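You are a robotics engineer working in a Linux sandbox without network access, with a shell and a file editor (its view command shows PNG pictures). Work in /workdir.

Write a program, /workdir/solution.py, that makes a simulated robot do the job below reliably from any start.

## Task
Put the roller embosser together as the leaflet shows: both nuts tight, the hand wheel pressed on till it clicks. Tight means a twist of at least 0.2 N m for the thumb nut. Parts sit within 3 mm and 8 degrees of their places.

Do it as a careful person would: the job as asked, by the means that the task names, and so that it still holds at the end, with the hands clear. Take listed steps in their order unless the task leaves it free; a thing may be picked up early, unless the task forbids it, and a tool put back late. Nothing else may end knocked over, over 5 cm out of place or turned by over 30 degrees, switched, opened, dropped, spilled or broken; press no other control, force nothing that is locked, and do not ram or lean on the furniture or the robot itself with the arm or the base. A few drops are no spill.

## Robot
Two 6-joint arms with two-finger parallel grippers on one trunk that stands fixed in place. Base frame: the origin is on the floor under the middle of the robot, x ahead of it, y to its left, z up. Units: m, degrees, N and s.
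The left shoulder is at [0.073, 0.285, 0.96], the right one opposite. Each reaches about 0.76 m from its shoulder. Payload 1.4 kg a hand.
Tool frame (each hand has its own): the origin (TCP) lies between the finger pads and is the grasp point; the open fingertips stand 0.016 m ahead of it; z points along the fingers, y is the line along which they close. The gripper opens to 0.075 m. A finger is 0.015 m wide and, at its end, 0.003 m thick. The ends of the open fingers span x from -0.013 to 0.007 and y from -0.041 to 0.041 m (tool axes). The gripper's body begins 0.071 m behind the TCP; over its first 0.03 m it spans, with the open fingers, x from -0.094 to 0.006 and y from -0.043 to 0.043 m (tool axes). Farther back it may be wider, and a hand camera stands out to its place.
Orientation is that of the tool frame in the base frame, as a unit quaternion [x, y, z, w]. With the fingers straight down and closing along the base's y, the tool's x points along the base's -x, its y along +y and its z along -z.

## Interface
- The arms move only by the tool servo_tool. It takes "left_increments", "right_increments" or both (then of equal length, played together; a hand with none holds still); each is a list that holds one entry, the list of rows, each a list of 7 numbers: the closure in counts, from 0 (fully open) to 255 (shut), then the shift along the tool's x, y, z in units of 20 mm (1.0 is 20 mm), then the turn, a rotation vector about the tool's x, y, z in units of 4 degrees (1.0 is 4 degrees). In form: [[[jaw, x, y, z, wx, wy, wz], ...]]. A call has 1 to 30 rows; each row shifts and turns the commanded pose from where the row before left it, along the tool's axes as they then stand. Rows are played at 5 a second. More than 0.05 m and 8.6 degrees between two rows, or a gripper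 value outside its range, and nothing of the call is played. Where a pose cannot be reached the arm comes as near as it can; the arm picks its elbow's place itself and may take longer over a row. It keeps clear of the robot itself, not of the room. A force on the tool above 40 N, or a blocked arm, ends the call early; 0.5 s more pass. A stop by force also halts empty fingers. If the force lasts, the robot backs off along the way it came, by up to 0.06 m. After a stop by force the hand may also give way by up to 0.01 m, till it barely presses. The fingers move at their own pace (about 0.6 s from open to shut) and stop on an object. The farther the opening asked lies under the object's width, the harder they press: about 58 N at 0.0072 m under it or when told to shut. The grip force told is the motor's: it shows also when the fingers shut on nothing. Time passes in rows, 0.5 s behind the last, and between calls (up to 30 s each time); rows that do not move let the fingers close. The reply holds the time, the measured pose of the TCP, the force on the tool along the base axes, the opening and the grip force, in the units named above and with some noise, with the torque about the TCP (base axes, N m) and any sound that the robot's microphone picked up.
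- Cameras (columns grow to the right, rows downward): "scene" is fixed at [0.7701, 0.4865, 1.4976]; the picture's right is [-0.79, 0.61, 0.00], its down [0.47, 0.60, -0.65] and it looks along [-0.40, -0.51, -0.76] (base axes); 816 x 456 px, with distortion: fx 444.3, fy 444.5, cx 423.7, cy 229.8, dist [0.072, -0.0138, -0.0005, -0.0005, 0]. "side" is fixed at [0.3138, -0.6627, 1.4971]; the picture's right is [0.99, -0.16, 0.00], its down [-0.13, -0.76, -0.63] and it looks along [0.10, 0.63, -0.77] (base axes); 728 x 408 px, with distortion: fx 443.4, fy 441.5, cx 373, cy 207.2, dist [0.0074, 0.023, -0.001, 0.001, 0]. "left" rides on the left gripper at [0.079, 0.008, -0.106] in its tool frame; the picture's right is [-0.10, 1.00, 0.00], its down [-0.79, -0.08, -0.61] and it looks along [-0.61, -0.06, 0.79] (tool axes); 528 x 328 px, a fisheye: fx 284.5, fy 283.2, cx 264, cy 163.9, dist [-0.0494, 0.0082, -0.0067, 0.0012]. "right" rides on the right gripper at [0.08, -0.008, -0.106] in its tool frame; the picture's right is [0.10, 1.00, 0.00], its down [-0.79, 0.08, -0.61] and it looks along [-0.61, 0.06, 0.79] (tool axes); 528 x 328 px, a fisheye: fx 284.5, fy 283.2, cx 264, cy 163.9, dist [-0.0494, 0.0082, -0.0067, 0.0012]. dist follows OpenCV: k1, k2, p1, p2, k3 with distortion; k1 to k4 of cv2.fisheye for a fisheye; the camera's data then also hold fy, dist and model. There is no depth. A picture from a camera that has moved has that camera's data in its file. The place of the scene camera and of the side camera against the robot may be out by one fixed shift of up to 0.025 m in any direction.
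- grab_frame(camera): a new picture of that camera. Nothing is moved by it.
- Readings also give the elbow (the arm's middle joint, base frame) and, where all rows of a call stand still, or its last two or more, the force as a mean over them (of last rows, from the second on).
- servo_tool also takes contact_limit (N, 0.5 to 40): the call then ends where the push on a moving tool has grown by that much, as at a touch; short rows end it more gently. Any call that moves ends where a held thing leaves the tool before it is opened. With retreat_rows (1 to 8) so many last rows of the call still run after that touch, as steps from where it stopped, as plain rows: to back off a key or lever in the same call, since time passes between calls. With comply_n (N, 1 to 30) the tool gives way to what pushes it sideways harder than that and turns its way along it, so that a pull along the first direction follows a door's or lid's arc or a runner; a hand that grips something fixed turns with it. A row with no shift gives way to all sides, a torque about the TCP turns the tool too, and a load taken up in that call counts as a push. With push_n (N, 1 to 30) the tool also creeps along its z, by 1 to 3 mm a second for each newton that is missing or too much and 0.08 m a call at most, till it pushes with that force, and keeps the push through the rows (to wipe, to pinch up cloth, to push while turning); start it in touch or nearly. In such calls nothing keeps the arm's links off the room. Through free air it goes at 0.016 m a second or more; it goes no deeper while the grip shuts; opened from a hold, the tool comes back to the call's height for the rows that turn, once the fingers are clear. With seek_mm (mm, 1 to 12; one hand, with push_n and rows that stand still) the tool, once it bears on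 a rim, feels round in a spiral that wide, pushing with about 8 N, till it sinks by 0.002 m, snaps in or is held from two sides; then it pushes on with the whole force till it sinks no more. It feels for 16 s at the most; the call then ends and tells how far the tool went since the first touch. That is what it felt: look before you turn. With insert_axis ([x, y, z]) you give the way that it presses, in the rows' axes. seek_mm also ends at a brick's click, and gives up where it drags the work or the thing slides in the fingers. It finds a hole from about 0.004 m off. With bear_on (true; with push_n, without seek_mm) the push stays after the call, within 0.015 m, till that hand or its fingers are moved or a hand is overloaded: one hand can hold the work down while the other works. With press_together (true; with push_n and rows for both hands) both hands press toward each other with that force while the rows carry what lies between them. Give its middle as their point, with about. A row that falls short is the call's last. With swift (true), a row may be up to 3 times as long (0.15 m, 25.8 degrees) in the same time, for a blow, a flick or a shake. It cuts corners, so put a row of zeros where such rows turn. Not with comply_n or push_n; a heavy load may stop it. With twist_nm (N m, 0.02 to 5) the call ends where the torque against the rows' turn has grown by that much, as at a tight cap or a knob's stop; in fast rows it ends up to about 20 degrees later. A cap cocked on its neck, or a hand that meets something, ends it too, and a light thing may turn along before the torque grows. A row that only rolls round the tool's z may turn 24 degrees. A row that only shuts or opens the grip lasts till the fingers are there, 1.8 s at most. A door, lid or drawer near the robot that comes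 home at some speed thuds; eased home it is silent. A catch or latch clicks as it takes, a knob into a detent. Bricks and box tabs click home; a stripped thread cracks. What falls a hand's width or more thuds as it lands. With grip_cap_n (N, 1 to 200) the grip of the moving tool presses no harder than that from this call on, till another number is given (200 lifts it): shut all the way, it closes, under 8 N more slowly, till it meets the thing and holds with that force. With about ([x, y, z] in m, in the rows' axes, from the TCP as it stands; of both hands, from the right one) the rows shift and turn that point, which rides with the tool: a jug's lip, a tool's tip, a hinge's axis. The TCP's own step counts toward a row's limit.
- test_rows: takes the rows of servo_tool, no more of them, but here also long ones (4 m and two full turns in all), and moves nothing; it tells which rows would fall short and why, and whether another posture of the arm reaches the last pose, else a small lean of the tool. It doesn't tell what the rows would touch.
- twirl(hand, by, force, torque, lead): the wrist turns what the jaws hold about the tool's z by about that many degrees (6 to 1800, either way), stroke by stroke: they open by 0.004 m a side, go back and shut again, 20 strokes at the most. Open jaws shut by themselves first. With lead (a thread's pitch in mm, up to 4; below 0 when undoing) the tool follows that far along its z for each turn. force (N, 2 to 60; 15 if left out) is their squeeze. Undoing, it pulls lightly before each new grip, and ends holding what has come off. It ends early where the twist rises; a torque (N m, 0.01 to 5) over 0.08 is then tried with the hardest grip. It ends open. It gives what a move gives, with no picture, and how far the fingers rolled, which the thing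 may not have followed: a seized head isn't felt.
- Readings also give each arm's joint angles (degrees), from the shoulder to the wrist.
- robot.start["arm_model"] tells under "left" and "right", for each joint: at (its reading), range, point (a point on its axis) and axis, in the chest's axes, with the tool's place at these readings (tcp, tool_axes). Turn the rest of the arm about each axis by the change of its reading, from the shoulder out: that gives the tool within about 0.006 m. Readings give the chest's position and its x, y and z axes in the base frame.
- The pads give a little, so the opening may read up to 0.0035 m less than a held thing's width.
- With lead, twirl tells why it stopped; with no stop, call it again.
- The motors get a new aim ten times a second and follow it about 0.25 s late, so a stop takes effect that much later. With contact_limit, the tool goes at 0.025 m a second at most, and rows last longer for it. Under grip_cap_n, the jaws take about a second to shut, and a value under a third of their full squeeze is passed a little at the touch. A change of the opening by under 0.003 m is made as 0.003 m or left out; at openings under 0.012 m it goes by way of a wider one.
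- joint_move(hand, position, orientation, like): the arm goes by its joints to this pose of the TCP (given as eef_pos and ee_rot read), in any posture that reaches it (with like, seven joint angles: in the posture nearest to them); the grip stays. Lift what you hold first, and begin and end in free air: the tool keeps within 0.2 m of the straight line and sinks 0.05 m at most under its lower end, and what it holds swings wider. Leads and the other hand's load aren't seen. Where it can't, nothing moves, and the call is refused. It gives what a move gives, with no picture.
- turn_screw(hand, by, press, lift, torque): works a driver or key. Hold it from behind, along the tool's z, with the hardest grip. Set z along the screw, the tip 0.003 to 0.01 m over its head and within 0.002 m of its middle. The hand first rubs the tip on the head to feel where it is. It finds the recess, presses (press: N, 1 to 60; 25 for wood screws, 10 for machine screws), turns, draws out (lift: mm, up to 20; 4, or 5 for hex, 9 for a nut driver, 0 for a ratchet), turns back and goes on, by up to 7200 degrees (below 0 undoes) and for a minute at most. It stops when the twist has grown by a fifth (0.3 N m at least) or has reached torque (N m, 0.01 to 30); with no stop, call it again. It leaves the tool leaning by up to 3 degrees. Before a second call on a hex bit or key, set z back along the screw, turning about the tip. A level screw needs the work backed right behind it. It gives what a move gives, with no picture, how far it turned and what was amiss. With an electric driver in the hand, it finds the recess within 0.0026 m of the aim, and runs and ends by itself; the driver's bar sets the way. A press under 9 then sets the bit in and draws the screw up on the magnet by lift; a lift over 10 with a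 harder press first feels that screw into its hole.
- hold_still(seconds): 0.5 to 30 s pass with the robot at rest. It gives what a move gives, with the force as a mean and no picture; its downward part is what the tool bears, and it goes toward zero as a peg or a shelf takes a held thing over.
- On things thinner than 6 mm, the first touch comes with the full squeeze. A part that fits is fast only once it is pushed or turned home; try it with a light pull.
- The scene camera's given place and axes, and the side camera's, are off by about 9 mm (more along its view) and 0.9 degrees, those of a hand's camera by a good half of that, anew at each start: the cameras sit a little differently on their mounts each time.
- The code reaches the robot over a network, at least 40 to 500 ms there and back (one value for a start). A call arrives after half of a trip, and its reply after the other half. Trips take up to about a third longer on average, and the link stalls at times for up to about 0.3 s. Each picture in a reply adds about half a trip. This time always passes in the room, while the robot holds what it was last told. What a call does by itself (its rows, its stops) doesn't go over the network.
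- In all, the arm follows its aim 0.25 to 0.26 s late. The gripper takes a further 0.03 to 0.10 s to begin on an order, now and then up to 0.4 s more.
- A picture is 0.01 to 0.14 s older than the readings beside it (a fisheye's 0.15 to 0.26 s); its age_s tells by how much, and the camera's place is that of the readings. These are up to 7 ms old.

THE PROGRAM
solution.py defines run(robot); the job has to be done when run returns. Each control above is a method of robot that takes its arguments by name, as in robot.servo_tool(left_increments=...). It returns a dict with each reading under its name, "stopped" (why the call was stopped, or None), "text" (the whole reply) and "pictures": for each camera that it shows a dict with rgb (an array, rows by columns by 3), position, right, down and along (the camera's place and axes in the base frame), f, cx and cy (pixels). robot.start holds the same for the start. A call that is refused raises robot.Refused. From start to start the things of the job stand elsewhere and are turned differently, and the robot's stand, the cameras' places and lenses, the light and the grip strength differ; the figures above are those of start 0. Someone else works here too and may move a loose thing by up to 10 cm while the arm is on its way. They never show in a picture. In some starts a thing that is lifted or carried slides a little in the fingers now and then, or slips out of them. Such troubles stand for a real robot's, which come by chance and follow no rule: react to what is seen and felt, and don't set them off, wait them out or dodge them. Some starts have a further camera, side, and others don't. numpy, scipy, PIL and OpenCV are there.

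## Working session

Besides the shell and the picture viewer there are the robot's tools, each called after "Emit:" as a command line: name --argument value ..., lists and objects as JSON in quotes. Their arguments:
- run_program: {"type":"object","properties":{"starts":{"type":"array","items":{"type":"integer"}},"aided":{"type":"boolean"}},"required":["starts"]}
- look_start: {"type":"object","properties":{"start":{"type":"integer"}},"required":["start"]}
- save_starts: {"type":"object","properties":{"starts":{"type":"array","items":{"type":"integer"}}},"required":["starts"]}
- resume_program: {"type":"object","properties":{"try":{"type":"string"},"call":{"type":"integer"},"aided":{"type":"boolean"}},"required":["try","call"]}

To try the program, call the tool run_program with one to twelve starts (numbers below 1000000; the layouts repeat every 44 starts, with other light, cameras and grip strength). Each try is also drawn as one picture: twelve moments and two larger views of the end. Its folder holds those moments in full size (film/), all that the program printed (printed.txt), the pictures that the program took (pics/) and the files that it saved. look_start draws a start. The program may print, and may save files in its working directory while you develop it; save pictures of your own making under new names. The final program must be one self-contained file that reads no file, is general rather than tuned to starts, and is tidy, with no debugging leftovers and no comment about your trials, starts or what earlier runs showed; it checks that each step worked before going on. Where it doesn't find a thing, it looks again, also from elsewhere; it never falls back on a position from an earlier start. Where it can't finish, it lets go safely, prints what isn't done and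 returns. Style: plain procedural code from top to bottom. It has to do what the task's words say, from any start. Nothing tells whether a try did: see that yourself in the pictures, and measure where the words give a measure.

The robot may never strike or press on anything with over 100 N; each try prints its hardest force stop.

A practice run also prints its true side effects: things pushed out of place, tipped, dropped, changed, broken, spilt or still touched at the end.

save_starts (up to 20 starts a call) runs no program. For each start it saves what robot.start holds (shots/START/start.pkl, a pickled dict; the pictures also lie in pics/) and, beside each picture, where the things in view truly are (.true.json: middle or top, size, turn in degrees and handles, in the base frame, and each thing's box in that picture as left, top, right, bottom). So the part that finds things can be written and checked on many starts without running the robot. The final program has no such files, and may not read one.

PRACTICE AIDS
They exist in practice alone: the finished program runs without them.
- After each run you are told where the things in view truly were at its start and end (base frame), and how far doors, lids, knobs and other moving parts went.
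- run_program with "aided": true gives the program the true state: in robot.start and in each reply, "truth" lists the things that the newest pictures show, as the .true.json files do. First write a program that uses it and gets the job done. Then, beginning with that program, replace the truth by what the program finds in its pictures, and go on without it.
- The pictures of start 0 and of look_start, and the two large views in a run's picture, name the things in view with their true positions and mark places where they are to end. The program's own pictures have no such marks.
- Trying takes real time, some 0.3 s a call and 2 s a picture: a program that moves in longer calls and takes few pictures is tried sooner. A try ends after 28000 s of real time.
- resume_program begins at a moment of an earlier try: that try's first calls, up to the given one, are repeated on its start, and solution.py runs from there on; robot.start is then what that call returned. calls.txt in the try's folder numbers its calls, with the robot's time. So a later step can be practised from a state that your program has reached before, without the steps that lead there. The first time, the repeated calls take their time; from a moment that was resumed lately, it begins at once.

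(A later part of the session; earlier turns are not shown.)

```bash
cd /workdir; cat src/h_robot.py src/j_survey.py
```

```text
# ---------------------------------------------------------------- moving the arms

def take_in(cell, reply):
    """Notes the readings of a reply. Returns whether the call ran to its end."""
    cell["reply"] = reply
    for arm in cell["arms"]:
        hand = arm["hand"]
        arm["read"] = pose(Rotation.from_quat(reply[hand + "_ee_rot"]).as_matrix(), reply[hand + "_eef_pos"])
        arm["opening"] = reply[hand + "_grip_width"]
        if arm["held"]:
            arm["held"]["pose"] = tool_now(arm) @ arm["in hand"]
    return not reply.get("stopped")


def tool_now(arm):
    """Where the tool truly is: by the arm's error, and by what the newest picture showed beyond that."""
    return nudged(true_tool(arm, arm["read"]), arm["beyond"])


def reading_for(arm, tool):
    return tool_at(arm, read_joints(arm, nudged(tool, -arm["beyond"])))


def rows_through(arm, readings):
    steps = [inverse(a) @ b for a, b in zip([arm["aim"]] + readings, readings)]
    jaw = float(np.clip(255 * (1 - arm["asked"] / 0.075), 0, 255))
    return [[jaw] + (step[:3, 3] / 0.02).tolist() + (np.degrees(spin_of(step)) / 4).tolist() for step in steps]


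def play(cell, paths, **options):
    """Commands arms through lists of poses, given as they are to read. Returns whether it ran to the end."""
    count = max(len(readings) for _, readings in paths)
    paths = [(arm, list(readings) + [readings[-1]] * (count - len(readings))) for arm, readings in paths]
    for first in range(0, count, 30):
        rows = {arm["hand"] + "_increments": [rows_through(arm, readings[first:first + 30])] for arm, readings in paths}
        finished = take_in(cell, cell["robot"].servo_tool(**rows, **options))
        for arm, readings in paths:
            arm["aim"] = readings[first:first + 30][-1] if finished else arm["read"]
        if not finished:
            return False
    return True


def line(start, end, speed=0.1):
    """Poses a row apart on the straight way, at about that speed (m/s)."""
    distance, angle = apart(start, end)
    count = int(max(distance / (0.2 * speed), angle / 6)) + 1
    return [nudged(start, gap(start, end) * (k + 1) / count) for k in range(count)]


def move(cell, arm, tool, speed=0.1, rest=0, **options):
    readings = line(arm["aim"], reading_for(arm, tool), speed)
    return play(cell, [(arm, readings + readings[-1:] * rest)], **options)


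def set_opening(cell, arm, opening, **options):
    arm["asked"] = opening
    return play(cell, [(arm, [arm["aim"]])], **options)


def take_view(cell, arm):
    reply = cell["robot"].grab_frame(camera=arm["hand"])
    return make_view(arm, reply["pictures"][arm["hand"]], arm["opening"])


def make_cell(robot):
    """The robot with its arms, the parts of the kit as far as they are known, and the fixed surroundings."""
    arms = [{"hand": hand, "held": None, "beyond": np.zeros(6)} for hand in ("left", "right")]
    cell = {"robot": robot, "arms": arms, "things": [], "grasps": {}}
    take_in(cell, robot.start)
    for arm in arms:
        swing_axis = robot.start["arm_model"][arm["hand"]]["point"][0]
        arm["shoulder"] = np.array([swing_axis[0], swing_axis[1], 0]) + robot.start["chest position"][2] * Z
        arm["error"], arm["error weights"] = usual_error(arm), first_error_weights(arm)
        arm["given mount"] = arm["mount"] = inverse(arm["read"]) @ given_pose(robot.start["pictures"][arm["hand"]])
        arm["aim"], arm["asked"] = arm["read"], arm["opening"]
    return cell


def through_joints(arm, waypoints):
    """Poses a row apart while the joints go through these sets of readings, slowly at both ends."""
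    waypoints = np.vstack([joints_at(arm, arm["aim"]), waypoints])
    places = np.linspace(0, len(waypoints) - 1, 4 * len(waypoints) + 5)
    fine = np.transpose([np.interp(places, np.arange(len(waypoints)), joint) for joint in waypoints.T])
    tools = tool_at(arm, fine)
    rows = np.cumsum([0] + [max(distance / 0.044, angle / 7.6, 1e-6) for distance, angle in map(apart, tools[:-1], tools[1:])])
    paces = np.ones(int(rows[-1] + 2.2))
    paces[0] = paces[-1] = 0.4
    marks = np.cumsum(paces) / paces.sum() * rows[-1]
    return list(tool_at(arm, np.transpose([np.interp(marks, rows, joint) for joint in fine.T])))


def needed_lift(cell, arm, tool):
    """By how much the tool has to be raised for it, and what it holds, to pass safely over everything near it."""
    points = gripper_shape(arm["asked"])["points"][::3]
    if arm["held"]:
        points = np.vstack([points, apply(arm["in hand"], arm["held"]["shape"]["points"][::8])])
    points = apply(tool, points)
    on_mat = apply(inverse(cell["mat"]["pose"]), points)
    floor = np.full(len(points), 0.035 if cell["things"] else 0.125)
    before_leaflet = (on_mat[:, 1] > -0.40) & (on_mat[:, 1] < 0.17)
    floor = np.maximum(floor, before_leaflet * np.minimum(2 * (on_mat[:, 0] - 0.158), 0.28))
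    floor = np.maximum(floor, (points[:, 0] < 0.172) * (0.88 - cell["mat"]["pose"][2, 3]))
    for thing in cell["things"]:
        if thing is not arm["held"]:
            corners = thing["shape"]["corners"]
            local = apply(inverse(thing["pose"]), points * (1, 1, 0) + thing["pose"][2, 3] * Z)
            near = np.linalg.norm(local - np.clip(local, corners.min(0), corners.max(0)), axis=1) < 0.035
            floor = np.maximum(floor, near * (apply(thing["pose"], corners)[:, 2].max() - cell["mat"]["pose"][2, 3] + 0.014))
    return max((floor - on_mat[:, 2]).max(), 0.0)


def way_to(cell, arm, tool):
    """Poses a row apart: up as far as needed, over whatever lies between, and down to the tool pose."""
    start, end = joints_at(arm, tool_now(arm)), joints_at(arm, tool)
    tools = tool_at(arm, np.linspace(start, end, int(np.degrees(np.abs(end - start).max()) / 3.5) + 3))
    lifts = np.array([needed_lift(cell, arm, one) for one in tools])
    steps = np.abs(np.subtract.outer(np.arange(len(lifts)), np.arange(len(lifts))))
    lifts = (lifts - 0.012 * np.maximum(steps - 1, 0)).max(1)
    raised = [shift(z=lift) @ tools[0] for lift in np.arange(0.015, lifts[0], 0.015)]
    raised += [shift(z=lift) @ one for lift, one in zip(lifts, tools)]
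    raised += [shift(z=lift) @ tool for lift in np.arange(0, lifts[-1] + 1e-6, 0.015)[::-1]]
    return through_joints(arm, within_limits(arm, np.array(raised)))


def within_limits(arm, tools):
    """The joint readings for these poses; a pose beyond the wrist's range is tipped about the fingertips."""
    highest = JOINT_HIGH[3] - max(joint_errors(arm["error"], np.radians([0, 30, 70, 80, 0, 0]))[3], 0) + np.radians(1)
    for _ in range(6):
        joints = read_joints(arm, tools)
        tips = np.maximum(joints[:, 3] - highest, 0) + np.maximum(JOINT_LOW[2] - np.radians(2) - joints[:, 2], 0) / 2
        tools = np.array([nudged(one, np.r_[0, 0, 0, 0.6 * tip * np.sin(swing), -0.6 * tip * np.cos(swing), 0], apply(one, 0.016 * Z))
                          for one, tip, swing in zip(tools, np.minimum(tips, 0.3), joints[:, 0])])
    return np.clip(read_joints(arm, tools), JOINT_LOW - np.radians(3), JOINT_HIGH + np.radians(3))


def travel(cell, arm, tool, rest=1):
    """Takes the tool to a pose over whatever lies between. Returns whether it got there."""
    for _ in range(3):
        readings = way_to(cell, arm, tool)
        arm["beyond"] = np.zeros(6)
        finished = play(cell, [(arm, readings + readings[-1:] * rest)])
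        distance, angle = apart(arm["aim"], arm["read"])
        if finished and distance < 0.02 and angle < 6:
            return True
        arm["aim"] = arm["read"]
    return False


def park_joints(arm):
    return np.radians([20 * np.sign(arm["shoulder"][1]), 0, 95, 76, 0, 0])


def park(cell, arm):
    tool = true_tool(arm, tool_at(arm, park_joints(arm)))
    if apart(tool_now(arm), tool)[0] > 0.02:
        travel(cell, arm, tool, 0)


def other_arm(cell, arm):
    return cell["arms"][arm is cell["arms"][0]]


def viewpoint(cell, arm, spot, distance, aside=0):
    """A tool pose from which the hand's camera sees the spot above the fingers, and what that pose costs."""
    ray = arm["mount"][:3, :3] @ unit(np.array([0, -0.3, 1]))
    headings, tilts = [grid.ravel() for grid in np.meshgrid(np.arange(-90, 91, 15), np.arange(-10, 51, 5))]
    rotations = Rotation.from_euler("ZY", np.c_[headings + heading(spot - arm["shoulder"]), -tilts], degrees=True).as_matrix() @ DOWN
    tools = np.array([pose(rotation, spot - rotation @ (arm["mount"][:3, 3] + distance * ray)) for rotation in rotations])
    costs = np.abs(tilts + 10) + 0.4 * np.abs(headings - aside) + 30 * np.maximum(2 - joint_room(arm, tools), 0)
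    costs += 3000 * np.maximum(0.16 - np.hypot(*(tools[:, :2, 3] - arm["shoulder"][:2]).T), 0)
    eyes = tools[:, :3, :3] @ arm["mount"][:3, 3] + tools[:, :3, 3]
    costs += 60 * blocked(STAND["shape"]["pieces"], eyes, spot - 0.05 * X)
    best = np.argsort(costs)[:12]
    lifts = np.array([needed_lift(cell, arm, tools[k]) for k in best])
    choice = np.argmin(costs[best] + 500 * lifts)
    return shift(z=lifts[choice]) @ tools[best[choice]], costs[best[choice]]


# ---------------------------------------------------------------- surveying the table

NEARLY_SHUT = 0.014
SURVEY_SPOTS = {"left": [(-50, 270), (140, 330), (80, 60), (-110, 60)],
                "right": [(-110, -80), (60, -170), (-70, -270), (150, -400), (20, -440), (-120, -430)]}


class Trouble(Exception):
    """A step did not work; the message says which."""


def first_views(cell):
    """The pictures of the start and one from each arm's resting place. They tell how the cameras sit and where the mat is."""
    views = [make_view(arm, cell["robot"].start["pictures"][arm["hand"]], arm["opening"]) for arm in cell["arms"]]
    ways = []
    for arm in cell["arms"]:
        arm["asked"] = NEARLY_SHUT
        way = through_joints(arm, park_joints(arm))
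        ways.append((arm, way + way[-1:]))
    play(cell, ways)
    return views + [take_view(cell, arm) for arm in cell["arms"]]


def view_of(cell, arm, spot, distance, aside=0):
    park(cell, other_arm(cell, arm))
    if not arm["held"]:
        arm["asked"] = NEARLY_SHUT
    travel(cell, arm, viewpoint(cell, arm, spot, distance, aside)[0])
    return take_view(cell, arm)


def tour(cell, arm, aside=0):
    return [view_of(cell, arm, apply(cell["mat"]["pose"], (x * MM, y * MM, 0)), 0.29, aside) for x, y in SURVEY_SPOTS[arm["hand"]]]


def best_viewer(cell, spot):
    return min((arm for arm in cell["arms"] if not arm["held"]), key=lambda arm: np.linalg.norm(spot - arm["shoulder"]))


def align(cell, view, doubted=None):
    """Fits a view's camera to the mat and to the parts that lie where they are known to."""
    known = [dict(thing, spread=spread_of(0.7 * MM, 0.5)) for thing in [cell["mat"]] + cell["things"] if thing is not doubted]
    known = [thing for thing in known if np.linalg.norm(thing["pose"][:3, 3] - view["camera"][:3, 3]) < 0.25 + thing["shape"]["radius"]]
    search_camera(view, known, known, spread_of(2 * MM, 0.5))
    adjust([view], known, (3, 3, 2), known, CAMERA_SPREAD)
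    view["arm"]["beyond"] = gap(true_tool(view["arm"], view["read"]), view["camera"] @ inverse(view["arm"]["mount"]))


def prepare(cell, view):
    align(cell, view)
    study_colours(cell, view)
    return view


def missing(cell, kind):
    return COUNTS[kind] - sum(thing["kind"] == kind for thing in cell["things"])


def accept(cell, views, thing):
    """Adds a part to those known, if it is borne out and in no other's place."""
    if not thing or thing["seen"] < 60 or thing["support"] < LEAST_SUPPORT[thing["kind"]] or thing["colour"] < -0.55:
        return False
    if any(overlap(thing, other) for other in cell["things"]):
        return False
    if thing["kind"] in ("flower", "wheel") and thing["pose"][:3, 0] @ cell["mat"]["pose"][:3, 1] > 0:
        thing["pose"] = thing["pose"] @ turn(Z, 180)
    cell["things"].append(thing)
    for view in views:
        cover(view, thing["shape"]["pieces"], thing["pose"], thing["shape"]["radius"])
    return True


def find_parts(cell, views, kind, closer_looks=0):
    """Finds the missing parts of a kind in the views, taking so many closer views of places that are in doubt."""
    images = [evidence(view, kind) for view in views]
    for place, turns in likely_places(cell, views, images, kind, 2 * missing(cell, kind) + 3):
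        taken = any(distance_to(thing["shape"]["pieces"], apply(inverse(thing["pose"]), place + 0.01 * Z)[None])[0] < 0.006 for thing in cell["things"])
        if missing(cell, kind) and not taken:
            if closer_looks:
                distance = 0.19 if SHAPES[kind]["radius"] < 0.04 else 0.25
                views.append(prepare(cell, view_of(cell, best_viewer(cell, place), place, distance, 30)))
                images.append(evidence(views[-1], kind))
                closer_looks -= 1
            accept(cell, views, fit_at(cell, views, images, kind, place, turns, cell["things"], 0.02 if kind == "double" else 0.008))


def fit_together(cell, views):
    """Fits the mat, the parts, the cameras and the arms' errors to each other."""
    mat, things = cell["mat"], cell["things"]
    mat["spread"] = spread_of(4 * MM, (0.001, 0.001, 2))
    for thing in things:
        level = np.abs(thing["pose"][2, :3]).max() > np.cos(np.radians(0.5)) and thing["kind"] != "bridge"
        thing["spread"] = spread_of(4 * MM, (0.1, 0.1, 4) if level else 4)
    for arm in cell["arms"]:
        arm["error"] = usual_error(arm)
    adjust(views, [mat] + things, (4, 4, 3, 2, 2, 2), things, CAMERA_SPREAD, cell["arms"])
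    cell["ground"], cell["rests"] = make_thing("ground", mat["pose"]), make_thing("rests", mat["pose"])
    cell["leaflet"] = make_thing("leaflet", mat["pose"] @ LEAFLET_ON_MAT)


def study_views(cell, views):
    for arm in cell["arms"]:
        find_white(arm, [view for view in views if view["arm"] is arm])
    cell["mat"] = find_mat(views)
    align_with_mat(views, cell["mat"], cell["arms"])
    fit_together(cell, views)
    for view in views:
        study_colours(cell, view)
    for kind in COUNTS:
        find_parts(cell, views, kind)
        if kind in ("frame", "feed"):
            for view in views:
                search_camera(view, [cell["mat"]] + cell["things"], cell["things"], spread_of(4 * MM, 1.2))
            fit_together(cell, views)
    fit_together(cell, views)
    for arm in cell["arms"]:
        arm["error weights"] = 0.5 * (arm["fit weights"] + arm["error weights"])


def survey(cell):
    """Finds the mat and the parts, and learns by how much each arm's readings are out."""
    views = first_views(cell)
    for arm in cell["arms"]:
        own = [view for view in views if view["arm"] is arm]
        find_mount(arm, own)
        find_white(arm, own)
    cell["mat"] = find_mat(views)
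    if not cell["mat"]:
        raise Trouble("the mat with the kit was not found")
    for arm in cell["arms"]:
        views += tour(cell, arm)
    study_views(cell, views)
    for kind in COUNTS:
        if missing(cell, kind):
            find_parts(cell, views, kind, 3)
    if missing(cell, "frame"):
        search(cell, "frame")
    if missing(cell, "frame"):
        raise Trouble("the frame was not found")
    cell["frame"] = next(thing for thing in cell["things"] if thing["kind"] == "frame")


def search(cell, kind, near=None):
    """Looks for a missing part: round the place where it was, then over the whole table, each time from other sides."""
    for aside in (0, 40, -40):
        views = []
        if near is not None:
            views += [prepare(cell, view_of(cell, best_viewer(cell, near), near + offset * Y, 0.3, aside)) for offset in (0.04, -0.04)]
            find_parts(cell, views, kind, 0)
        if missing(cell, kind):
            views += [prepare(cell, view) for arm in cell["arms"] if not arm["held"] for view in tour(cell, arm, aside)]
            find_parts(cell, views, kind, 0)
        if missing(cell, kind):
            find_parts(cell, views, kind, 4)
        if not missing(cell, kind):
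            return
```

```bash
cd /workdir; cat src/k_plan.py src/l_handle.py
```

```text
# ---------------------------------------------------------------- planning how to take a part and where to put it

def seat(kind, name, y, z, x=0.0, turned=np.eye(4)):
    return {"kind": kind, "name": name, "pose": shift(x * MM, y * MM, z * MM) @ turned}


def pair(kind, name, z, turned=np.eye(4)):
    return [seat(kind, name, AXIS_Y, z, x, turned) for x in (-SLOT_X, SLOT_X)]


# The parts' places in the frame, in the leaflet's order.
SEATS = (pair("half", "lower half bearing", SILL + 7) + [seat("rubber", "rubber roller", AXIS_Y, SILL + 14)]
         + pair("double", "double bearing", SILL + 29) + [seat("flower", "flower roller", AXIS_Y, SILL + 44)]
         + pair("half", "upper half bearing", SILL + 51, turn(X, 180)) + pair("pad", "spring pad", SILL + 64)
         + [seat("bridge", "top bridge", AXIS_Y, POST_TOP + 3)]
         + [seat("nut", "thumb nut", AXIS_Y + s * STUD_Y, POST_TOP + 11, s * SLOT_X) for s in (-1, 1)]
         + [seat("feed", "feed plate", FEED_Y, FEED_TOP + 5.5), seat("wheel", "hand wheel", AXIS_Y, SILL + 14, 104)])
SLIDERS = ("half", "double", "pad")
HALF_TURNS = [np.eye(4), turn(Z, 180)]
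ALL_HALF_TURNS = HALF_TURNS + [turn(X, 180), turn(Y, 180)]
ROLLS = [turn(X, angle) for angle in range(0, 360, 10)]
# The turns after which a part is the same as before.
SYMMETRIES = {"half": HALF_TURNS, "double": ALL_HALF_TURNS, "pad": ALL_HALF_TURNS, "bridge": HALF_TURNS, "feed": HALF_TURNS,
              "rubber": ROLLS, "flower": ROLLS, "wheel": ROLLS,
              "nut": [turn(Z, angle) @ turn(X, over) for angle in range(0, 360, 15) for over in (0, 180)]}


def patch(*boxes):
    """Points a millimetre apart on flat boxes."""
    return np.vstack([np.stack(np.meshgrid(*[spaced(*sorted(span), 1) for span in np.reshape(box, (3, 2))]), -1).reshape(-1, 3) for box in boxes])


def pinches(axis, width, lobes, anchors, depths, least, angles=range(0, 360, 10), extra=0.0):
    """Grasps across an axis, with an anchor so far before the TCP, whose fingers cover the least area (mm2) of each lobe."""
    closing, first, found = np.eye(3)[axis], Z if axis < 2 else X, []
    for angle in angles:
        along = -spin(np.radians(angle) * closing) @ first
        for sign in (1, -1):
            axes = np.transpose([np.cross(sign * closing, along), sign * closing, along])
            for anchor in anchors:
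                for aside, depth in [(aside, depth) for aside in (0, -4) for depth in depths]:
                    tcp = anchor - axes @ (aside, 0, depth)
                    x, _, z = np.transpose((np.vstack(lobes) - tcp) @ axes)
                    covered = (z < 14.5) & (x < 5.5) & (x > np.interp(-z, -FINGER[:, 0], FINGER[:, 1]) + 1)
                    area = min(part.sum() for part in np.split(covered, len(lobes)))
                    if area >= least:
                        cost = extra + 12 * np.sqrt(least / area) + 0.3 * abs(aside) + 0.08 * np.linalg.norm(anchor)
                        found.append((pose(axes, tcp * MM), width * MM, cost, axis))
    return found


def slider_grasps(height, upper, lower):
    top, middle = height / 2, [np.zeros(3)]
    face = patch((0, 0, -5.5, 5.5, lower - top, top - upper), *[(0, 0, t * 5.5, t * 16, -top, top) for t in (-1, 1)])
    depths = (5, 9, 12, 15, 19) if height > 20 else (5, 8, 10, 11.5, 13, 14.5)
    return (pinches(0, 19, [face], middle, depths, 40)
            + pinches(1, 32, [patch((s * 6.5, s * 9.5, 0, 0, -top, top)) for s in (-1, 1)], middle, depths, 5, extra=8)
            + pinches(2, height, [patch((-9.5, 9.5, t * 5.5, t * 11, 0, 0)) for t in (-1, 1)], middle, (5, 8, 10), 8, extra=5))


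def make_grasps(kind):
    """The grasps of a kind of part: poses of the tool in its frame, widths, costs and closing axes."""
    from_above, middle = range(-50, 51, 10), [np.zeros(3)]
    if kind in SLIDERS:
        found = slider_grasps(*{"half": (14, 5, 0), "double": (30, 5, 5), "pad": (12, 0, 0)}[kind])
    elif kind in ROLLERS:
        found = pinches(1, 30, [patch((-49, 49, 0, 0, -1.5, 1.5))], np.outer((0, -15, 15, -28, 28), X), (5, 8), 30, from_above)
    elif kind == "bridge":
        found = pinches(1, 24, [patch((-66, 66, 0, 0, -3, 3))], np.outer((0, -25, 25), X), (9, 11, 12.5, 14), 18, from_above)
        found += pinches(0, 24, [patch((80, 80, 13, 30, -3, 3))], [np.array([80, 22.5, 0])], (11, 12.5, 14), 15, from_above, 30)
        found += pinches(0, 24, [patch((80, 80, -13, -30, -3, 3))], [np.array([80, -22.5, 0])], (11, 12.5, 14), 15, from_above, 30)
    elif kind == "feed":
        found = pinches(1, 44, [patch((-66, 66, 0, 0, -5.5, -1.5))], np.outer((0, -20, 20), X) - 3.5 * Z, (8, 10, 12), 25, from_above)
        found += pinches(0, 3, [patch((48.5, 48.5, -22, 22, -1.5, 5.5))], [np.array([48.5, 0, 2])], (11, 12.5, 14), 20, from_above, 30)
    elif kind == "nut":
        found = pinches(1, 26, [patch((-1.5, 1.5, 0, 0, -5, 5))], middle, (9, 11, 12, 13.5), 12, range(-90, 91, 10))
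        found += pinches(2, 10, [patch((-9, 9, -9, 9, 0, 0))], middle, (10, 14), 40, [90], 5)
    else:
        found = pinches(1, 48, [patch((-7, 7, 0, 0, -1.5, 1.5))], middle, (3, 6, 9), 25, range(-90, 91, 10))
        found += pinches(0, 14, [patch((0, 0, -17, 17, -17, 17))], middle, (10, 18), 60, [0], 5)
    return dict(zip(("poses", "widths", "costs", "axes"), map(np.array, zip(*found))))


def rise_past(pieces, points, direction, margin):
    """How far the points have to move in a direction to be past the convex pieces, grown by the margin, for good."""
    planes, starts = np.vstack(pieces), np.cumsum([0] + [len(piece) for piece in pieces[:-1]])
    slope = planes[:, :3] @ direction
    slope[np.abs(slope) < 1e-6] = 1e-6
    where = (margin - planes[:, 3:] - planes[:, :3] @ points.T) / slope[:, None]
    leave = np.minimum.reduceat(np.where(slope[:, None] > 0, where, np.inf), starts)
    enter = np.maximum.reduceat(np.where(slope[:, None] < 0, where, -np.inf), starts)
    return leave[enter < leave].max(initial=-1.0)


def needed_rise(tool, opening, things, direction, margin):
    """How far the gripper has to be drawn back in a direction to be clear of the things from there on."""
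    gripper, rises = gripper_shape(opening), [-1.0]
    for thing in things:
        local = inverse(thing["pose"]) @ tool
        points, corners, way = apply(local, gripper["points"]), thing["shape"]["corners"], direction @ thing["pose"][:3, :3]
        low, high = corners.min(0) - 0.03, corners.max(0) + 0.03
        near = ((points > low) & (points < high)).all(1)
        if near.any():
            rises.append(rise_past(thing["shape"]["pieces"], points[near], way, margin))
            if thing["kind"] not in ("ground", "leaflet", "stand"):
                edges = apply(inverse(local), thing["shape"]["points"][::2])
                rises.append(rise_past(gripper["pieces"], edges[np.abs(edges[:, 1]) < 0.07], -direction @ tool[:3, :3], margin))
    return max(rises)


LOWEST_POINTS = np.array([(x, y, z) for x, half_width, z in ((6, 0, 16), (-4.7, 0, 16), (-13.2, 0, 8), (-94, 30, -42), (-96, 48, -56),
                                                             (8, 48, -56), (98, 22, -92)) for y in (-half_width, half_width)]) * MM
LEAST_GAP = {"bridge": 0.2 * MM, "nut": 0.8 * MM}


def reach_costs(cell, tools):
    """For each arm and tool pose, a cost that grows with the tilt and near the joints' ends; infinite beyond them."""
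    costs = []
    for arm in cell["arms"]:
        room = joint_room(arm, tools)
        close = np.maximum(0.15 - np.hypot(*(tools[:, :2, 3] - arm["shoulder"][:2]).T), 0)
        roll = np.abs(np.degrees(joints_at(arm, tools)[:, 4:])) @ (0.05, 0.03)
        costs.append(np.where(room > 0, 0.2 * np.maximum(9 - room, 0) ** 2 + 1000 * close + roll, np.inf))
    return np.array(costs) + 0.005 * np.degrees(np.arccos(np.clip(-tools[:, 2, 2], -1, 1))) ** 2


def station(cell, kind, where, role):
    """A pose of a part with the costs of holding it there, by arm, symmetric pose and grasp."""
    if kind not in cell["grasps"]:
        cell["grasps"][kind] = make_grasps(kind)
    grasps, poses = cell["grasps"][kind], where @ np.array(SYMMETRIES[kind])
    usable = poses[:, 2, :3] @ grasps["poses"][:, :3, 2].T < -0.55
    if role == "seat":
        usable &= (grasps["axes"] == (0 if kind in SLIDERS else 1))
    variant, grasp = np.nonzero(usable)
    tools = poses[variant] @ grasps["poses"][grasp]
    heights = tools[:, 2, :3] @ LOWEST_POINTS.T + tools[:, 2, 3:] - np.abs(tools[:, 2, 1:2]) * grasps["widths"][grasp, None] / 2
    above = heights.min(1) > cell["mat"]["pose"][2, 3] - (0 if role == "stage" else MAT_THICKNESS * MM)
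    costs = np.full((2,) + usable.shape, np.inf, np.float32)
    costs[:, variant[above], grasp[above]] = reach_costs(cell, tools[above]) + grasps["costs"][grasp[above]] / 2
    return {"kind": kind, "poses": poses, "role": role, "costs": costs, "best": costs.min(1), "checked": {}}


def check_grasp(cell, thing, place, variant, grasp):
    """Raises the cost of a grasp at a station by what stands in its way. Notes the opening and the rise that it needs."""
    kind, grasps = thing["kind"], cell["grasps"][thing["kind"]]
    tool, width = place["poses"][variant] @ grasps["poses"][grasp], grasps["widths"][grasp]
    others = [other for other in cell["things"] + [cell["rests"], cell["leaflet"]] if other is not thing]
    if place["role"] == "seat":
        way = cell["frame"]["pose"][:3, 0] if kind == "wheel" else Z
        opening = width + 5 * MM
        rise = max(needed_rise(tool, opening, others + [cell["ground"]], way, 1.5 * MM),
                   needed_rise(tool, width, others, way, 1.5 * MM), 0)
        extra = 700 * rise if rise <= MOST_DROP.get(kind, 0) else np.inf
    else:
        opening, rise, extra = width, 0, np.inf
        for side, margin, cost in ((7, 3, 0), (4.5, 2, 6), (3, 0.8, 20)):
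            opening = min(width + 2 * side * MM, 0.074)
            if (needed_rise(tool, opening, [cell["ground"]], Z, LEAST_GAP.get(kind, 1.2 * MM)) <= 0
                    and needed_rise(tool, opening, others, -tool[:3, 2], margin * MM) <= 0):
                extra = cost
                break
        eye = apply(tool, cell["arms"][0]["mount"][:3, 3] * (1, 0, 1) - HOVER * Z)
        extra += 40 * blocked(STAND["shape"]["pieces"], place["poses"][0][None, :3, 3] - 0.015 * X, eye)[0]
    if needed_rise(tool, opening, [STAND], Z, 0.012) > 0:
        extra = np.inf
    place["checked"][variant, grasp] = {"opening": opening, "rise": rise}
    place["costs"][:, variant, grasp] += extra
    place["best"][:, grasp] = place["costs"][:, :, grasp].min(1)


MOST_DROP = {"half": 18 * MM, "double": 12 * MM, "pad": 6 * MM, "rubber": 3 * MM, "flower": 3 * MM}
REGRASP_COST = 45
HOVER = 0.04


def cheapest_way(start, stages, goal):
    """The cheapest series of moves from the start by way of up to two stages: its cost, and for each move its ends, arm and grasp."""
    arriving = [goal["best"]]
    if stages:
        tables = np.array([stage["best"] for stage in stages])
        onward = []
        for _ in range(2):
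            onward.append((tables + arriving[-1]).min((1, 2)) + REGRASP_COST)
            arriving.append((tables + onward[-1][:, None, None]).min(0))
    totals = [(start["best"] + table).min() for table in arriving]
    moves, here = [], start
    for level in range(int(np.argmin(totals)), -1, -1):
        arm, grasp = np.unravel_index((here["best"] + arriving[level]).argmin(), here["best"].shape)
        there = stages[np.argmin(tables[:, arm, grasp] + onward[level - 1])] if level else goal
        moves.append((here, there, arm, grasp))
        here = there
    return min(totals), moves


def checked_way(cell, thing, start, stages, goal):
    """The cheapest way all of whose grasps are free of obstacles."""
    for _ in range(1500):
        cost, moves = cheapest_way(start, stages, goal)
        ends = [(place, place["costs"][arm, :, grasp].argmin(), grasp) for here, there, arm, grasp in moves for place in (here, there)]
        unchecked = [end for end in ends if end[1:] not in end[0]["checked"]]
        if not unchecked or cost == np.inf:
            return cost, moves
        for end in unchecked:
            check_grasp(cell, thing, *end)
    return np.inf, []


def free_spots(cell, thing, avoid=()):
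    """For each arm a spot on the mat that it reaches well and that has room round it."""
    radius = thing["shape"]["radius"]
    limits = MAT_HALF * MM - min(radius, 0.06) - 0.012
    spots = apply(cell["mat"]["pose"], GRID[::3, ::3][(np.abs(GRID[::3, ::3, :2]) < limits).all(2)])
    others = [other for other in cell["things"] + [cell["rests"]] + list(avoid) if other is not thing]
    tops = [apply(other["pose"], other["shape"]["points"][::6]) for other in others]
    room = np.min([(np.linalg.norm(spots[:, None, :2] - top[:, :2], axis=2) - 0.6 * (top[:, 2] - spots[0, 2])).min(1) for top in tops], 0) - radius
    for other in others:
        room[distance_to(other["shape"]["pieces"], apply(inverse(other["pose"]), spots + 3 * MM * Z)) < 0] = -1
    costs = [np.abs(np.linalg.norm((spots - arm["shoulder"])[:, :2], axis=1) - 0.31) + 4 * np.maximum(0.03 - room, 0) for arm in cell["arms"]]
    return [spots[cost.argmin()] for cost in costs]


def stages_for(cell, thing, goal, avoid=()):
    """Stations on free spots of the mat, where the part lies as it does now or as it will in the frame."""
    kind, found = thing["kind"], []
    lies = [(lie, period) for lie, period in LIES[kind] if kind == "half" or lie is not ON_END]
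    if kind in ROLLERS:
        return found
    for spot in free_spots(cell, thing, avoid):
        for lie, period in lies:
            for yaw in range(0, period, 15):
                placed = make_thing(kind, resting(cell, kind, shift(*spot) @ turn(Z, yaw) @ lie))
                if lie is not ON_END and not any(overlap(placed, other) for other in cell["things"] + [cell["rests"]] if other is not thing):
                    found.append(station(cell, kind, placed["pose"], "stage"))
    return found


def first_move(cell, thing, cost, moves):
    if cost == np.inf:
        return None
    here, there, arm, grasp = moves[0]
    taken, put = [place["costs"][arm, :, grasp].argmin() for place in (here, there)]
    grasps = cell["grasps"][thing["kind"]]
    return {"cost": cost, "moves": len(moves), "thing": thing, "arm": cell["arms"][arm], "grasp": grasps["poses"][grasp], "width": grasps["widths"][grasp],
            "symmetry": SYMMETRIES[thing["kind"]][taken], "opening": here["checked"][taken, grasp]["opening"],
            "end": there["poses"][put], "final": there["role"] == "seat", "release": there["checked"][put, grasp]}


def plan_move(cell, things, where):
    """The next move of whichever of the parts is most easily brought to a pose in the frame, or None."""
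    goal = station(cell, things[0]["kind"], where, "seat")
    starts = [station(cell, thing["kind"], thing["pose"], "start") for thing in things]
    plans = [first_move(cell, thing, *checked_way(cell, thing, start, [], goal)) for thing, start in zip(things, starts)]
    if min([plan["cost"] for plan in plans if plan], default=np.inf) > REGRASP_COST + 25:
        stages = stages_for(cell, things[0], goal)
        plans = [first_move(cell, thing, *checked_way(cell, thing, start, stages, goal)) for thing, start in zip(things, starts)]
    return min([plan for plan in plans if plan], key=lambda plan: plan["cost"], default=None)


# ---------------------------------------------------------------- taking a part and setting it down

def advance(cell, arm, tool, speed=0.08, share=1.0, **options):
    """Moves the command by what lies between the tool and a pose, so that the arm's present lag is made up for."""
    step = share * gap(arm["read"], reading_for(arm, tool))
    return play(cell, [(arm, line(arm["aim"], nudged(arm["aim"], step), speed))], **options)


def settle_at(cell, arm, tool, tolerance=0.8 * MM, tries=3):
    for _ in range(tries):
        distance, angle = apart(tool_now(arm), tool)
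        if distance > tolerance or angle > 0.8:
            advance(cell, arm, tool, share=0.85)


def refit(cell, view, thing):
    """Fits a loose part to a close view. Returns whether it is still about there."""
    kind, guesses = thing["kind"], []
    for look_alike in [np.eye(4)] + [turn(X, 180)] * (kind == "half"):
        guess = make_thing(kind, thing["pose"] @ look_alike, spread_of((3.5 * MM, 3.5 * MM, 1.5 * MM), (1.5, 1.5, 6 if kind in SLIDERS else 1.5)))
        others = [other for other in cell["things"] if other is not thing]
        search_thing([view], guess, others)
        settle(cell, [view], guess, others, (4, 3, 2))
        guesses.append(guess)
    if max(guess["support"] for guess in guesses) < LEAST_SUPPORT[kind] + 0.12 and SHAPES[kind]["radius"] < 0.04:
        study_colours(cell, view, thing)
        turns = [pose(cell["mat"]["pose"][:3, :3]) @ one for one in orientations(kind)]
        guesses += filter(None, [fit_at(cell, [view], [evidence(view, kind)], kind, thing["pose"][:3, 3], turns, others, 0.014)])
    best = max(guesses, key=merit)
    thing["pose"], thing["support"] = best["pose"], best["support"]
    return best["support"] > LEAST_SUPPORT[kind] and best["seen"] > 60


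def grasp_pose(plan):
    """The planned grasp on the part as it is now known."""
    return plan["thing"]["pose"] @ plan["symmetry"] @ plan["grasp"]


def hover_over(cell, plan):
    """Brings the open fingers over the part and looks at it. Returns whether it is there."""
    arm = plan["arm"]
    park(cell, other_arm(cell, arm))
    arm["asked"] = max(plan["opening"], 0.04)
    travel(cell, arm, grasp_pose(plan) @ shift(z=-HOVER))
    view = take_view(cell, arm)
    align(cell, view, plan["thing"])
    return refit(cell, view, plan["thing"])


def take(cell, plan):
    """Closes the fingers on the part and lifts it. Returns whether it is in the hand."""
    arm, thing, tool = plan["arm"], plan["thing"], grasp_pose(plan)
    arm["asked"] = plan["opening"]
    advance(cell, arm, tool @ shift(z=-0.018))
    settle_at(cell, arm, tool @ shift(z=-0.018), 1.2 * MM, 2)
    advance(cell, arm, tool)
    settle_at(cell, arm, tool, 1.2 * MM, 1)
    set_opening(cell, arm, 0.0)
    holds = abs(arm["opening"] - plan["width"] + MM) < 3 * MM
    if holds:
        in_hand = inverse(tool_now(arm)) @ thing["pose"] @ plan["symmetry"]
        arm["held"], arm["in hand"] = thing, squared_up(in_hand, inverse(plan["grasp"]))
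        arm["as taken"] = arm["in hand"]
    else:
        set_opening(cell, arm, plan["opening"])
    advance(cell, arm, shift(z=0.03) @ tool_now(arm))
    return holds and still_held(arm, plan)


def squared_up(in_hand, planned):
    """The pose in the hand that the closing fingers leave: as planned, but for what can slide between flat pads."""
    return nudged(planned, gap(planned, in_hand) * (1, 0, 1, 0, 1, 0))


def still_held(arm, plan):
    if abs(arm["opening"] - plan["width"] + MM) > 3 * MM:
        arm["held"] = None
    return arm["held"] is not None


def let_go(cell, arm, opening, away):
    """Opens the fingers, draws the hand back so far, and raises it clear of everything."""
    set_opening(cell, arm, opening)
    arm["held"] = None
    back = shift(*away) @ tool_now(arm)
    way = [reading_for(arm, tool) for tool in (back, shift(z=needed_lift(cell, arm, back)) @ back)]
    way = [nudged(arm["aim"], gap(arm["read"], reading)) for reading in way]
    play(cell, [(arm, line(arm["aim"], way[0], 0.06) + line(way[0], way[1], 0.12))])


def move_frame(cell, where):
    """Notes a new pose of the frame, with all that is in it."""
    for thing in cell["things"]:
        if thing["seat"]:
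            thing["pose"] = where @ thing["seat"]["pose"]
    cell["frame"]["pose"] = where


def fit_held(cell, view):
    """Fits the pose in the hand of what the hand holds."""
    arm = view["arm"]
    held, tool = arm["held"], tool_now(arm)
    held["pose"], held["spread"] = tool @ arm["in hand"], spread_of((1.5 * MM, 0.6 * MM, 1.2 * MM), (1.2, 4, 1.2), tool[:3, :3])
    held["expected"] = tool @ arm["as taken"]
    search_thing([view], held, cell["things"])
    adjust([view], [held], (4, 3, 3, 2, 2), cell["things"])
    del held["expected"]
    arm["in hand"] = inverse(tool) @ held["pose"]


def set_down(cell, plan):
    """Lays the held part on the mat, to take it anew from there."""
    arm, thing, end = plan["arm"], plan["thing"], plan["end"]
    travel(cell, arm, shift(z=0.02) @ end @ inverse(arm["in hand"]))
    if not still_held(arm, plan):
        return
    view = take_view(cell, arm)
    align(cell, view, thing)
    fit_held(cell, view)
    settle_at(cell, arm, shift(z=0.008) @ end @ inverse(arm["in hand"]), 1.5 * MM)
    advance(cell, arm, shift(z=-2.5 * MM) @ end @ inverse(arm["in hand"]), 0.03)
    let_go(cell, arm, plan["release"]["opening"], -0.025 * tool_now(arm)[:3, 2])
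    thing["pose"] = end


def look_at_frame(cell, arm, doubt=1.0):
    """Takes a view and fits the frame, the hand's place and the pose of what it holds. Returns the view."""
    view = take_view(cell, arm)
    frame = make_thing("frame", cell["frame"]["pose"], spread_of((2.5 * MM * doubt, 2.5 * MM * doubt, 0.01 * MM), (0.01, 0.01, doubt)))
    others = [thing for thing in cell["things"] if thing is not cell["frame"]]
    view["camera"] = tool_now(arm) @ arm["mount"]
    search_camera(view, [frame], others, spread_of(2 * MM * doubt, 0.6 * doubt))
    adjust([view], [frame], (4, 3, 3, 2, 2), others, CAMERA_SPREAD)
    move_frame(cell, frame["pose"])
    cell["frame"]["support"] = frame["support"]
    arm["beyond"] = gap(true_tool(arm, arm["read"]), view["camera"] @ inverse(arm["mount"]))
    if arm["held"]:
        fit_held(cell, view)
    return view
```

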